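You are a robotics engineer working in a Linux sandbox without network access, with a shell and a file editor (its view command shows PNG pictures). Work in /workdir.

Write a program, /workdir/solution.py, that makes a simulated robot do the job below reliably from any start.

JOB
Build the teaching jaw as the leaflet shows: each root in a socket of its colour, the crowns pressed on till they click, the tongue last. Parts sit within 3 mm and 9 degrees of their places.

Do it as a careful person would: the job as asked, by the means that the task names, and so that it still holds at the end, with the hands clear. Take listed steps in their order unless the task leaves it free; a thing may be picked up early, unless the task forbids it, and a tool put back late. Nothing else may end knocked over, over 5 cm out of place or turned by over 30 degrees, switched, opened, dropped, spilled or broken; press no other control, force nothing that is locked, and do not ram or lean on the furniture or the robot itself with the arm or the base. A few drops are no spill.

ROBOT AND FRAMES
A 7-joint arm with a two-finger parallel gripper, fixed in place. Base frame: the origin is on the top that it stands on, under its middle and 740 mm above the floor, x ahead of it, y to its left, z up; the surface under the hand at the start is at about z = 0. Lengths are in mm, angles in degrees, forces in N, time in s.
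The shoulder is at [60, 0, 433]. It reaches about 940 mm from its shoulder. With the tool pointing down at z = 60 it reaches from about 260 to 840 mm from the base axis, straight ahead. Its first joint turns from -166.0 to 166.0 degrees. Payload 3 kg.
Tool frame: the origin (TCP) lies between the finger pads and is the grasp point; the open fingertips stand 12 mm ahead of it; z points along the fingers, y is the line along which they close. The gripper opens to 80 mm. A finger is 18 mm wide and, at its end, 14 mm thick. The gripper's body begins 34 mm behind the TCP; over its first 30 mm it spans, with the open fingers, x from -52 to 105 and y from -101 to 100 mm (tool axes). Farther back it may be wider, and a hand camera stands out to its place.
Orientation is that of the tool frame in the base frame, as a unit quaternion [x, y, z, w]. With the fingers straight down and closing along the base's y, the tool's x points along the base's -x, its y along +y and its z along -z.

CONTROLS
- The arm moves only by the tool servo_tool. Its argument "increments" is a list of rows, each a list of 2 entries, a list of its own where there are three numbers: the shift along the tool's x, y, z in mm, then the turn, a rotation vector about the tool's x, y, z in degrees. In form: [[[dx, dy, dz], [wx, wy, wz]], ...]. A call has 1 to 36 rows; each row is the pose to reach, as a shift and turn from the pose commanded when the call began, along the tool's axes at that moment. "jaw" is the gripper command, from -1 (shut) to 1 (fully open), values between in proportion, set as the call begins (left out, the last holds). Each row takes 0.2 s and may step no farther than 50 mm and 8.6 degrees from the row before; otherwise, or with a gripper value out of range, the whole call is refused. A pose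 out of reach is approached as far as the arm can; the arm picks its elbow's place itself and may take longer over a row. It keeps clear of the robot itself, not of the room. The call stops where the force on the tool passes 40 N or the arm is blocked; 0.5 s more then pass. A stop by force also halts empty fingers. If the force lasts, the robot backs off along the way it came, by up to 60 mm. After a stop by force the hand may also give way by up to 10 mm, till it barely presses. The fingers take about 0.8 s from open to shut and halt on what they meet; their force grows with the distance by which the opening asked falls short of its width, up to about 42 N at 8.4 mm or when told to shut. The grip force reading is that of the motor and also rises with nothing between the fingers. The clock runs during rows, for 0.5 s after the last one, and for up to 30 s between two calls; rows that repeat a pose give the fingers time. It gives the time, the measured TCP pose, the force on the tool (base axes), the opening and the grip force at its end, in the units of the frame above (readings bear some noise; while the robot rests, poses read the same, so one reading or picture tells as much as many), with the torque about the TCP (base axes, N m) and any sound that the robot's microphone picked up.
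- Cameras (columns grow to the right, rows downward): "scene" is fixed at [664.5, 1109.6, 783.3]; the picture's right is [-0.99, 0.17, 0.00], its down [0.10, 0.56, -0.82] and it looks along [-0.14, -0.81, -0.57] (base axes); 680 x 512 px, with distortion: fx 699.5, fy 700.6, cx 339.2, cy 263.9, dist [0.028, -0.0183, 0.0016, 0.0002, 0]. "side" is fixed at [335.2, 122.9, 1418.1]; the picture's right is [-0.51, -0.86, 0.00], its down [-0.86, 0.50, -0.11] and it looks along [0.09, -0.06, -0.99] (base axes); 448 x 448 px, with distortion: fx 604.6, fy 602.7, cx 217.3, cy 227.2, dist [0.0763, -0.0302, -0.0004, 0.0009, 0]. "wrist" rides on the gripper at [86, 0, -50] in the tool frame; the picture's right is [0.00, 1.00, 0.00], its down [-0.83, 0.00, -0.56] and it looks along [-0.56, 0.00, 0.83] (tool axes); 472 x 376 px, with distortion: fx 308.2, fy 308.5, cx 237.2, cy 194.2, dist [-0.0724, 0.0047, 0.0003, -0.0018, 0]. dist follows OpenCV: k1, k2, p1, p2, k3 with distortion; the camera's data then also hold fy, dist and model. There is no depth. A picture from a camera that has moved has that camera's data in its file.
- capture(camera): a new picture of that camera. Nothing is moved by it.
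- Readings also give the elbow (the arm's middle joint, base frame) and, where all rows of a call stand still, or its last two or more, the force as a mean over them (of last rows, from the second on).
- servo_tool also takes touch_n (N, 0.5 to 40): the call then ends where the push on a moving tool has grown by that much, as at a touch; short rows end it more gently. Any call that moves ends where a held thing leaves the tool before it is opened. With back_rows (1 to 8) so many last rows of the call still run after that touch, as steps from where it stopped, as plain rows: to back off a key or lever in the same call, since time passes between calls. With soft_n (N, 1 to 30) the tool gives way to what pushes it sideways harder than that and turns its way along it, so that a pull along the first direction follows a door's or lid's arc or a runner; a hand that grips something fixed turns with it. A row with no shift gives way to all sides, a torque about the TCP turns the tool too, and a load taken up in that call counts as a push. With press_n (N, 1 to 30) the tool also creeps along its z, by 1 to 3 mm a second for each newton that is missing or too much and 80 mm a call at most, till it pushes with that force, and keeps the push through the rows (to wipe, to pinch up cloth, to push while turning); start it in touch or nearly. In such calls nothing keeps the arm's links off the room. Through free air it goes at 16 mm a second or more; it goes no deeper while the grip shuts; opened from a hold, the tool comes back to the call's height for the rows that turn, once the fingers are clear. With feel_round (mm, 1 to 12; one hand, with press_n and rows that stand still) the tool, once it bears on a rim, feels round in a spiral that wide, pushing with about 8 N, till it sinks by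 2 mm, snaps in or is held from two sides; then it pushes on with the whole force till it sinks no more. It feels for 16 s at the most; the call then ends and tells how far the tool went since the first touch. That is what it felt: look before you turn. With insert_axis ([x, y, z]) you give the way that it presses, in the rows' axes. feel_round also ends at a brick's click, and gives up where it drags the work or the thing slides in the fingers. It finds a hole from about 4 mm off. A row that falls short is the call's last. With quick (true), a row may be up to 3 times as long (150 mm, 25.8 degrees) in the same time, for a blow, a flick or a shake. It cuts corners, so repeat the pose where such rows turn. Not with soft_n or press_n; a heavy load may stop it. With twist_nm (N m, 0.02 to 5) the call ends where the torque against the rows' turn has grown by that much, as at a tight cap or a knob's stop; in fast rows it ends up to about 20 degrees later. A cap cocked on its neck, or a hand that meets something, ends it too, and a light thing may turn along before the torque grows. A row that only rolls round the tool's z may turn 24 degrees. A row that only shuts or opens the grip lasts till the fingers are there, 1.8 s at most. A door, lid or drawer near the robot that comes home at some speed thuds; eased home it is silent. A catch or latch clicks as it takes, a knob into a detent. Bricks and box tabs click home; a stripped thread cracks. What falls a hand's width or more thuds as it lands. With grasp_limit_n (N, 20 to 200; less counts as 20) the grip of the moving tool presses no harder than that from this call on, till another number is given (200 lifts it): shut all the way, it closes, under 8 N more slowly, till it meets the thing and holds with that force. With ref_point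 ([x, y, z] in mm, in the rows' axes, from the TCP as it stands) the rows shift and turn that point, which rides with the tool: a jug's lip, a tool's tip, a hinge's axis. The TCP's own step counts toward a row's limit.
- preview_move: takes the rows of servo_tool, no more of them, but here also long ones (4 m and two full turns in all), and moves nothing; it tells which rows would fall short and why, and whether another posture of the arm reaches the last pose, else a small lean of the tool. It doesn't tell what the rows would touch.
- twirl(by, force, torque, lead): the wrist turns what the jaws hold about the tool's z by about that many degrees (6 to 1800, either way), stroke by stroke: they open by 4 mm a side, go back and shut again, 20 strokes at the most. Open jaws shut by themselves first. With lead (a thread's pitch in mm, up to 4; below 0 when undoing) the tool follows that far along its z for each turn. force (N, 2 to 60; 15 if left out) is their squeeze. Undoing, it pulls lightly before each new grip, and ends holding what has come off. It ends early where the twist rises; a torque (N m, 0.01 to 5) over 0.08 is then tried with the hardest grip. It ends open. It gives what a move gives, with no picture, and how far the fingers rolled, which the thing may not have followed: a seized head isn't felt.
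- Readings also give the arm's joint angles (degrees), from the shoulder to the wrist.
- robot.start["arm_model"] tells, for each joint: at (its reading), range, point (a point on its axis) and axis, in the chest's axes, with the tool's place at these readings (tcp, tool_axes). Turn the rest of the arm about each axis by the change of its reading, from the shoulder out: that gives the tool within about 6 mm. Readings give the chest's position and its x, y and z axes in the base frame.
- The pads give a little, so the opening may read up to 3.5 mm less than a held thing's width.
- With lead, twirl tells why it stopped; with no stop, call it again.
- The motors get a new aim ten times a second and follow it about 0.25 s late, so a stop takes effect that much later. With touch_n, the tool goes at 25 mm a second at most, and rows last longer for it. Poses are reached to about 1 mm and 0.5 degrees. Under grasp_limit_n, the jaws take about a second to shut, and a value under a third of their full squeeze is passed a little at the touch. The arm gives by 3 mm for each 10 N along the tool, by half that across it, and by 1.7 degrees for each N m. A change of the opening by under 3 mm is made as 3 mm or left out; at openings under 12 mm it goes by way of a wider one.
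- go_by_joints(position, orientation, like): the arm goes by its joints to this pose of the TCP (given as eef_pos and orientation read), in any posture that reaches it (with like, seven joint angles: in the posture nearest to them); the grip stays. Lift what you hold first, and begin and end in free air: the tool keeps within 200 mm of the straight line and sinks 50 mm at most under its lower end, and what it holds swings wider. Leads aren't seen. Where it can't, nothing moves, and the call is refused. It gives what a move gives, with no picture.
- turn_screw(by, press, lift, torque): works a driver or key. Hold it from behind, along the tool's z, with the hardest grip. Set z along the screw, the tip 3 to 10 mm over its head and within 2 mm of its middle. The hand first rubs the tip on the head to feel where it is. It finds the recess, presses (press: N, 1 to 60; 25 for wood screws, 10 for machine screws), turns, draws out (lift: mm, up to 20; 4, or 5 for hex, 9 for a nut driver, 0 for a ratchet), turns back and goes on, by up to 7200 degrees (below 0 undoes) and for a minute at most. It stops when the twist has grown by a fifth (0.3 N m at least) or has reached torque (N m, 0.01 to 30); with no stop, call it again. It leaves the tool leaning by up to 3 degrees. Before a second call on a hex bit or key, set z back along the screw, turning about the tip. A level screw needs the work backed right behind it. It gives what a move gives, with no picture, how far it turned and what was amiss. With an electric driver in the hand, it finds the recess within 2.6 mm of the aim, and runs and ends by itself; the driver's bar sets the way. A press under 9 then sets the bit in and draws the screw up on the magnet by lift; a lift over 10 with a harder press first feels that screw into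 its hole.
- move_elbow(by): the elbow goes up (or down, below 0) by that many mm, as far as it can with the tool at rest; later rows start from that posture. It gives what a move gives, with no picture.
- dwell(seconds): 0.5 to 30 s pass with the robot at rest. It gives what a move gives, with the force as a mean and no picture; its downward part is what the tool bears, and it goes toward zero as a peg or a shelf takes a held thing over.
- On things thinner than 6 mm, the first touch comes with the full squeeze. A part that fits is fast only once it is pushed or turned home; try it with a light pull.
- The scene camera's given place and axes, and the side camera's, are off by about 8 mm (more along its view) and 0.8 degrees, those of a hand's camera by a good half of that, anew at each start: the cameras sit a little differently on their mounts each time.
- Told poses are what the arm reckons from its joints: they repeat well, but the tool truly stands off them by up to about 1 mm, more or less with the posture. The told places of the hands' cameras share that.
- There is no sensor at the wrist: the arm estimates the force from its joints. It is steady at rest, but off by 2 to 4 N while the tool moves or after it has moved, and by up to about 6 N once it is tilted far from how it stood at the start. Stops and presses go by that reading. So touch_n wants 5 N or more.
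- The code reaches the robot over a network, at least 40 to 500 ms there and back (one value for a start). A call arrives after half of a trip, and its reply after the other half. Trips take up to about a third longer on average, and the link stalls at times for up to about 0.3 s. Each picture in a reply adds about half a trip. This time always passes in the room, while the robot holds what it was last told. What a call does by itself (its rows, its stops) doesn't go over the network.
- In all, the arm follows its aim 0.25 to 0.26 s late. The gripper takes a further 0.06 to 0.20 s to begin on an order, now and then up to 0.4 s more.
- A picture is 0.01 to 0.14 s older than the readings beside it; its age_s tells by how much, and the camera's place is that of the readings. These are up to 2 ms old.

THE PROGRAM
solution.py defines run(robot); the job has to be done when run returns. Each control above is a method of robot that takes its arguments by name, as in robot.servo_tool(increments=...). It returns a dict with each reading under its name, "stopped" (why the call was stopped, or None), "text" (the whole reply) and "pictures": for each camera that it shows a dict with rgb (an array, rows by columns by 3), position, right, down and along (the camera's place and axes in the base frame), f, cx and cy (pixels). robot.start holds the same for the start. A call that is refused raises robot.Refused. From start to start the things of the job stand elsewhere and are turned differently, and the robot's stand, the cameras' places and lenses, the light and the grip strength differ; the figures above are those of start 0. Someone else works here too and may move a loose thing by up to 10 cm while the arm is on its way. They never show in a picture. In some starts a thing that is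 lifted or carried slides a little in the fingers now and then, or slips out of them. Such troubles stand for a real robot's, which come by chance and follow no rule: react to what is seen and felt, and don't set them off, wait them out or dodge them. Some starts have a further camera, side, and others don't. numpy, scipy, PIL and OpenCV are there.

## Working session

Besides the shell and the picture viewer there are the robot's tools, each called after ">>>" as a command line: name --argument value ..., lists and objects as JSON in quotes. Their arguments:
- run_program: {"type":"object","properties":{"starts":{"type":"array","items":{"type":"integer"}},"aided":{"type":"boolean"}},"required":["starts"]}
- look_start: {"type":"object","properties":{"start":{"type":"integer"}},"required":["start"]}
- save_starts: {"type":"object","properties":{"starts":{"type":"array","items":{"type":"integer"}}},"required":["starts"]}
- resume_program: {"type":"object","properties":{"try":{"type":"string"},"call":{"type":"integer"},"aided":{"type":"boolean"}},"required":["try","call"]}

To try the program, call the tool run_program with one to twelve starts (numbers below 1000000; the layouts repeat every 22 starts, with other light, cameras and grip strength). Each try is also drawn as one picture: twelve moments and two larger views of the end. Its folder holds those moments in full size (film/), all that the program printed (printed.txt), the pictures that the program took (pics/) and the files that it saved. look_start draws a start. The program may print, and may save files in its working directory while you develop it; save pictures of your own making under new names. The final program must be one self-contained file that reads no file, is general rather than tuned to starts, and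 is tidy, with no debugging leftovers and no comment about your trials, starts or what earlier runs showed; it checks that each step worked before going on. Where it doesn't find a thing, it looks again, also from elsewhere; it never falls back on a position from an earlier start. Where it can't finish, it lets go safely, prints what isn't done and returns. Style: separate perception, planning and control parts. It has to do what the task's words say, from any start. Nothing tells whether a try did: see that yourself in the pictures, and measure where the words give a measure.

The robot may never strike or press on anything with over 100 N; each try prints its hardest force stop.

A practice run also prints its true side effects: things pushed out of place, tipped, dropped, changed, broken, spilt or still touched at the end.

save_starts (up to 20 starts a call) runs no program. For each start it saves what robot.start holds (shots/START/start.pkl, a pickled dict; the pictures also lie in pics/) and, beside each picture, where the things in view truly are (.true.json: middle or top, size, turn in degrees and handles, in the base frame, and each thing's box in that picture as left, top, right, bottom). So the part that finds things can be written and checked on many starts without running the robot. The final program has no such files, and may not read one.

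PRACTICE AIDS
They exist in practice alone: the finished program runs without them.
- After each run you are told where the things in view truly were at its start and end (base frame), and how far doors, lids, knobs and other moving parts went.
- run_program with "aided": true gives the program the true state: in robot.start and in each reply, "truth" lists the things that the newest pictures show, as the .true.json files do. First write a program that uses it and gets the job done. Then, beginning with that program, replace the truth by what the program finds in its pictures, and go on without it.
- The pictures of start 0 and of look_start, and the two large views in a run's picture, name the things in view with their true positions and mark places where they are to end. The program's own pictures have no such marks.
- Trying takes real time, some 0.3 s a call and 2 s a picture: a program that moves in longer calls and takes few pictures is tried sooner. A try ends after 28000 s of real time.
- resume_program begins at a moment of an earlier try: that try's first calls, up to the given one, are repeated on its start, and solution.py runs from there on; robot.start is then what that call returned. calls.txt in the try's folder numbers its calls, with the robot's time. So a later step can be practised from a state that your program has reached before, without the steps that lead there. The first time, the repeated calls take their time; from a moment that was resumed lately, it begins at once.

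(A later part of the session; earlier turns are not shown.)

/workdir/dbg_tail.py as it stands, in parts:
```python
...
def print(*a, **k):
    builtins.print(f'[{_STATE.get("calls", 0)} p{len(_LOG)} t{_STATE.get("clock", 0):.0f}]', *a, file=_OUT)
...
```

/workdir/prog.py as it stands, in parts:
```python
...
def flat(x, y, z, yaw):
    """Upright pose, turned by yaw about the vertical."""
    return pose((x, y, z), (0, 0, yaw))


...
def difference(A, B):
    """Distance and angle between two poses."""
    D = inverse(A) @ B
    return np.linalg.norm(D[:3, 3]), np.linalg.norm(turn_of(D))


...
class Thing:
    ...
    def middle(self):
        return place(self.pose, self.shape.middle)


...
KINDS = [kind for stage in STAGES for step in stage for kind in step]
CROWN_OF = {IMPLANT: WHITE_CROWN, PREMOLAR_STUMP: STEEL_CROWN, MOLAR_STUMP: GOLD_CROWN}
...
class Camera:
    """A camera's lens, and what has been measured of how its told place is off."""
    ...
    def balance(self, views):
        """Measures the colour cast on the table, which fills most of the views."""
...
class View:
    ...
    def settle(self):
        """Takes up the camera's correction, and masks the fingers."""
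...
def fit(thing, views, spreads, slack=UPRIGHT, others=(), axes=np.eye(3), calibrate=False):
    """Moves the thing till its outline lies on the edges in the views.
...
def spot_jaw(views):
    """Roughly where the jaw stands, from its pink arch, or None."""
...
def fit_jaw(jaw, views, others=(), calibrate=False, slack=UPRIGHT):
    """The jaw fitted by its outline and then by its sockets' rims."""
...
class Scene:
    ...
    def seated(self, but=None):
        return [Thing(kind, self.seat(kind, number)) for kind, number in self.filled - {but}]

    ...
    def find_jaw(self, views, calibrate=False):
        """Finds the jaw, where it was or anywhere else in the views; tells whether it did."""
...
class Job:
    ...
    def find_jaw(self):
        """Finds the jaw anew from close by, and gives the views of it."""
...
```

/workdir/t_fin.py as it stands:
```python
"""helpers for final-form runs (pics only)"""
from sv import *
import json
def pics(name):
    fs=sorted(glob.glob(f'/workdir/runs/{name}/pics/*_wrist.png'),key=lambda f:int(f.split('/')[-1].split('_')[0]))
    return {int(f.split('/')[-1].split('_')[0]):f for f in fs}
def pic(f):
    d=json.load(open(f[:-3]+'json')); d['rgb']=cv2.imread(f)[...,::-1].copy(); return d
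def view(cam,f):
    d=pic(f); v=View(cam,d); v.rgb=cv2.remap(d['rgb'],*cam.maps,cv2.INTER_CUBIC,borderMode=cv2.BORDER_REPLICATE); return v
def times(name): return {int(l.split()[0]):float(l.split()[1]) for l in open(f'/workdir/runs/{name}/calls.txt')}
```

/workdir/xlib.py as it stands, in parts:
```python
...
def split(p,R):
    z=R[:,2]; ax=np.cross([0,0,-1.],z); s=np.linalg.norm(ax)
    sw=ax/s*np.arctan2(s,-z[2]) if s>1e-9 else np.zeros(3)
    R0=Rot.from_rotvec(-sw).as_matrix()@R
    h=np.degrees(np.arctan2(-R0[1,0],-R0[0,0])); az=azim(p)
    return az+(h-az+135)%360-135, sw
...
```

View /workdir/runs/026_start75/x_all.png

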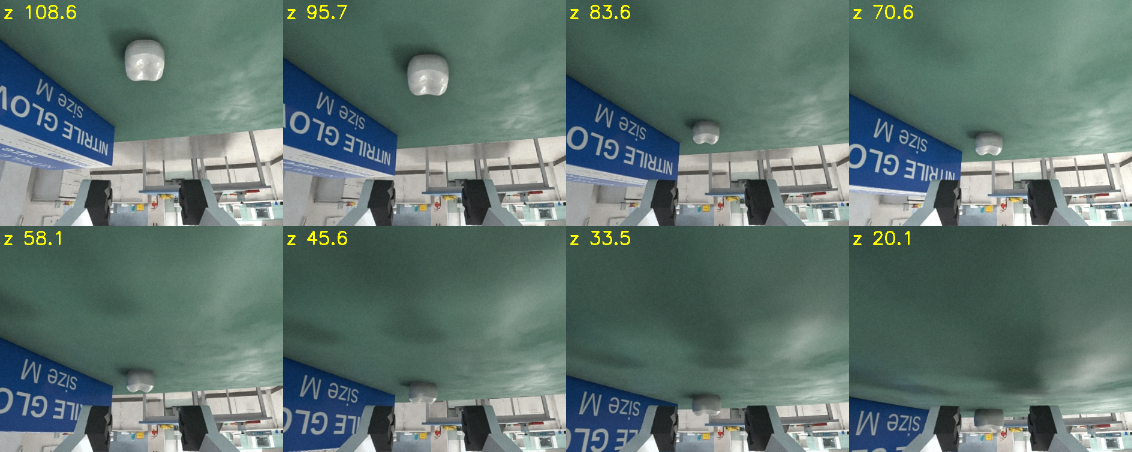

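```bash
cd /workdir && export OMP_NUM_THREADS=1 && cat > t_meas.py <<'EOF'
"""final-form runs: how far each part sits from its seat, from the last six views"""
from t_fin import *
for name in sys.argv[1:]:
    P=pics(name); K=list(P); cam=Camera(pic(P[K[1]])); V=[view(cam,P[k]) for k in K[1:27]]; cam.balance(V[:20])
    for v in V: v.gap=80; v.settle()
    jaw=spot_jaw(V[:20])
    for _ in range(3):
        jaw=fit_jaw(jaw,V,(),True).thing
    W=[view(cam,P[k]) for k in K[-6:]]
    for v in W: v.gap=58; v.settle()
    S=Scene(); S.jaw=jaw; S.filled={(k,n) for k in KINDS for n in range(len(k.seats))}
    assert S.find_jaw(W)
    out={}
    for kind,n in S.filled:
        if kind in CROWN_OF: continue
        seat=S.seat(kind,n); t=Thing(kind,seat)
        f=max((fit(Thing(kind,seat@flat(0,0,r,0)),W,[3,2,1.5,1],(2,2,4,6,6,6),[S.jaw,*S.seated((kind,n))]) for r in (0,4,8)),key=lambda f:f.score)
        out[kind.name,n]=(np.linalg.norm(f.thing.middle-t.middle),difference(seat,f.thing.pose)[1],f.thing.middle[2]-t.middle[2],f.score)
    A=np.array(list(out.values()))
    print(name[4:],f'max {A[:,0].max():.1f} mm {A[:,1].max():.1f} deg minscore {A[:,3].min():.2f} |',*[f'{k.name.split()[0]} {out[k.name,0][0]:.1f}mm dz{out[k.name,0][2]:+.1f} {out[k.name,0][1]:.0f}deg;' for k in KINDS[-4:]],flush=True)
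EOF
(python t_meas.py 024_start7{2,3,4,6,7,8} > /tmp/a.txt 2>&1 & python t_meas.py 024_start79 024_start8{0,1,2,3} > /tmp/b.txt 2>&1; wait); cat /tmp/a.txt /tmp/b.txt | cut -c1-220; cat runs/024_start81/printed.txt; grep -l "Not done" runs/024_start*/printed.txt
```

```text
start72 max 0.7 mm 4.7 deg minscore 0.22 | white 0.4mm dz-0.0 2deg; steel 0.6mm dz+0.5 5deg; gold 0.4mm dz-0.1 4deg; tongue 0.3mm dz+0.1 0deg;
start73 max 0.8 mm 4.0 deg minscore 0.24 | white 0.3mm dz+0.0 1deg; steel 0.8mm dz+0.7 4deg; gold 0.1mm dz-0.1 2deg; tongue 0.2mm dz+0.1 1deg;
start74 max 0.9 mm 3.9 deg minscore 0.23 | white 0.3mm dz+0.3 3deg; steel 0.6mm dz+0.5 4deg; gold 0.5mm dz+0.1 3deg; tongue 0.5mm dz+0.1 1deg;
start76 max 0.8 mm 3.7 deg minscore 0.23 | white 0.4mm dz+0.2 1deg; steel 0.7mm dz+0.6 4deg; gold 0.5mm dz+0.2 3deg; tongue 0.3mm dz+0.3 1deg;
start77 max 0.8 mm 3.8 deg minscore 0.25 | white 0.5mm dz+0.3 2deg; steel 0.8mm dz+0.8 4deg; gold 0.6mm dz+0.5 1deg; tongue 0.5mm dz+0.4 1deg;
start78 max 1.1 mm 3.3 deg minscore 0.25 | white 0.3mm dz+0.3 1deg; steel 1.1mm dz+1.1 3deg; gold 0.4mm dz+0.2 2deg; tongue 0.4mm dz+0.2 1deg;
start79 max 0.9 mm 4.2 deg minscore 0.23 | white 0.3mm dz+0.1 2deg; steel 0.9mm dz+0.6 4deg; gold 0.4mm dz-0.1 2deg; tongue 0.4mm dz+0.0 0deg;
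start80 max 0.9 mm 2.9 deg minscore 0.22 | white 0.4mm dz+0.2 3deg; steel 0.9mm dz+0.8 2deg; gold 0.6mm dz+0.2 2deg; tongue 0.1mm dz+0.1 1deg;
start81 max 1.0 mm 6.4 deg minscore 0.19 | white 0.4mm dz+0.2 1deg; steel 1.0mm dz+0.6 6deg; gold 0.5mm dz+0.4 4deg; tongue 0.9mm dz+0.4 1deg;
start82 max 0.8 mm 3.4 deg minscore 0.23 | white 0.2mm dz-0.1 1deg; steel 0.6mm dz+0.5 3deg; gold 0.4mm dz+0.1 1deg; tongue 0.6mm dz+0.2 1deg;
start83 max 1.0 mm 4.3 deg minscore 0.19 | white 0.6mm dz+0.1 2deg; steel 1.0mm dz+0.9 4deg; gold 0.6mm dz+0.2 4deg; tongue 0.4mm dz+0.2 1deg;
runs/024_start75/printed.txt
```

```bash
cd /workdir && python - <<'EOF'
import glob,cv2,numpy as np
ims=[]
for s in (72,73,74,76,77,78,79,80,81,82,83):
    im=cv2.resize(cv2.imread(sorted(glob.glob(f'runs/024_start{s}/film/*.png'))[-1]),(426,266),interpolation=cv2.INTER_AREA); cv2.putText(im,str(s),(5,22),0,.7,(0,255,255),2); ims.append(im)
ims.append(ims[0]*0)
cv2.imwrite('v/b.png',np.vstack([np.hstack(ims[k:k+3]) for k in range(0,12,3)]))
EOF
```

```text
(no output)
```

View /workdir/v/b.png

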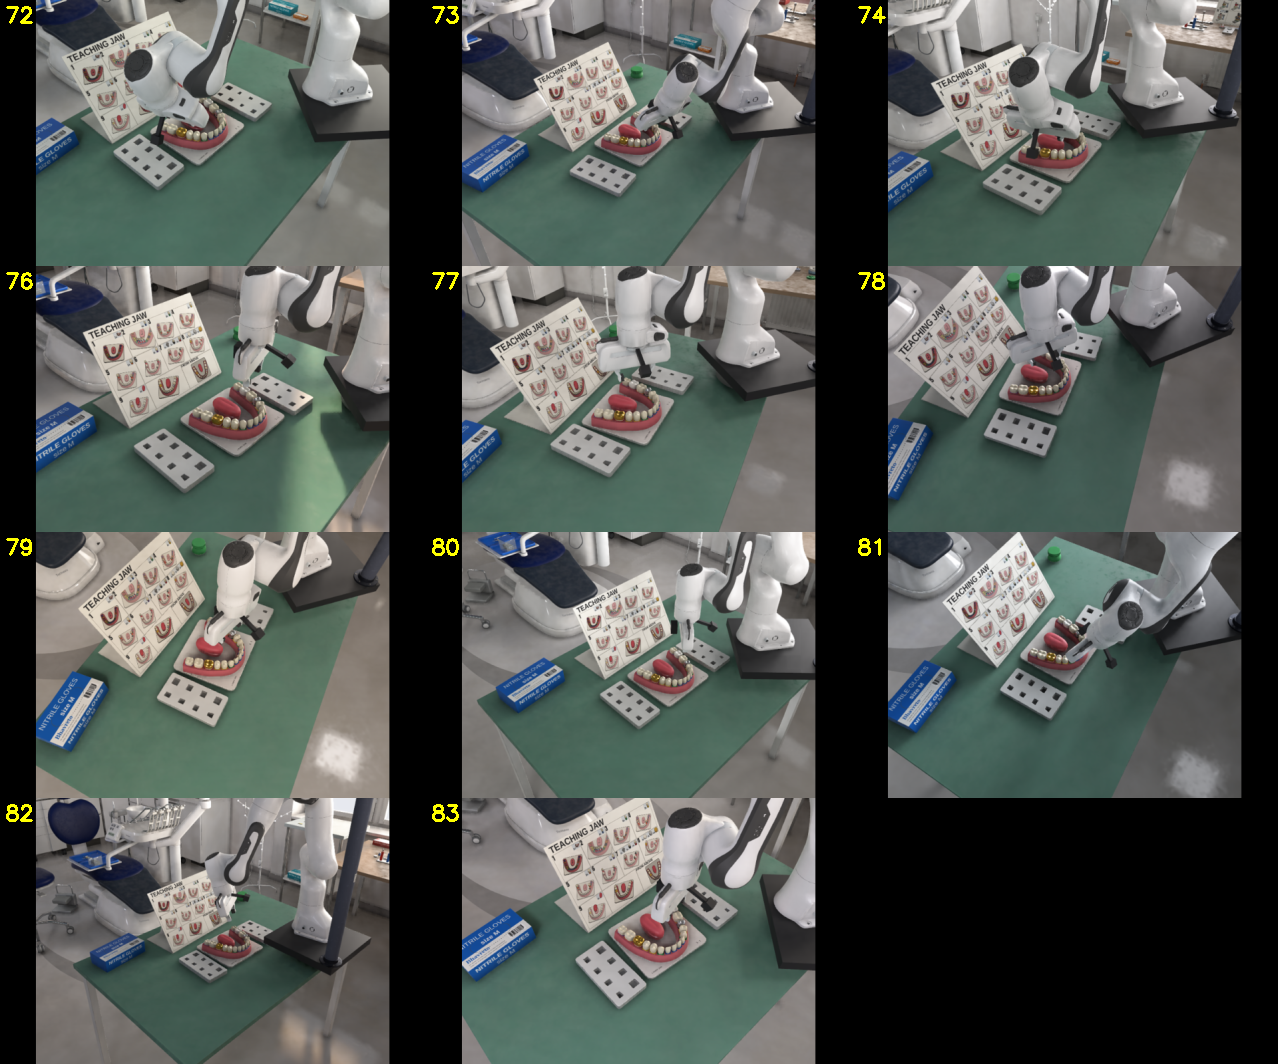

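```bash
cd /workdir && cmp solution.py bak/final_024.py && echo identical && python3 -m py_compile solution.py && echo compiles && wc -l solution.py && grep -nE "open\(|pickle|np\.load|imread|truth|DEV" solution.py | head
```

```text
identical
compiles
2386 solution.py
1837:    def open(self, width):
1843:            self.open(width + 8)
1844:        self.open(width)
1858:            self.open(opening)
2149:        arm.open(40)
2238:        arm.open(40)
2246:        arm.open(arm.gap + target.grasp.play)
2292:        arm.open(max(arm.gap + GRIP_PLAY, 20))
```

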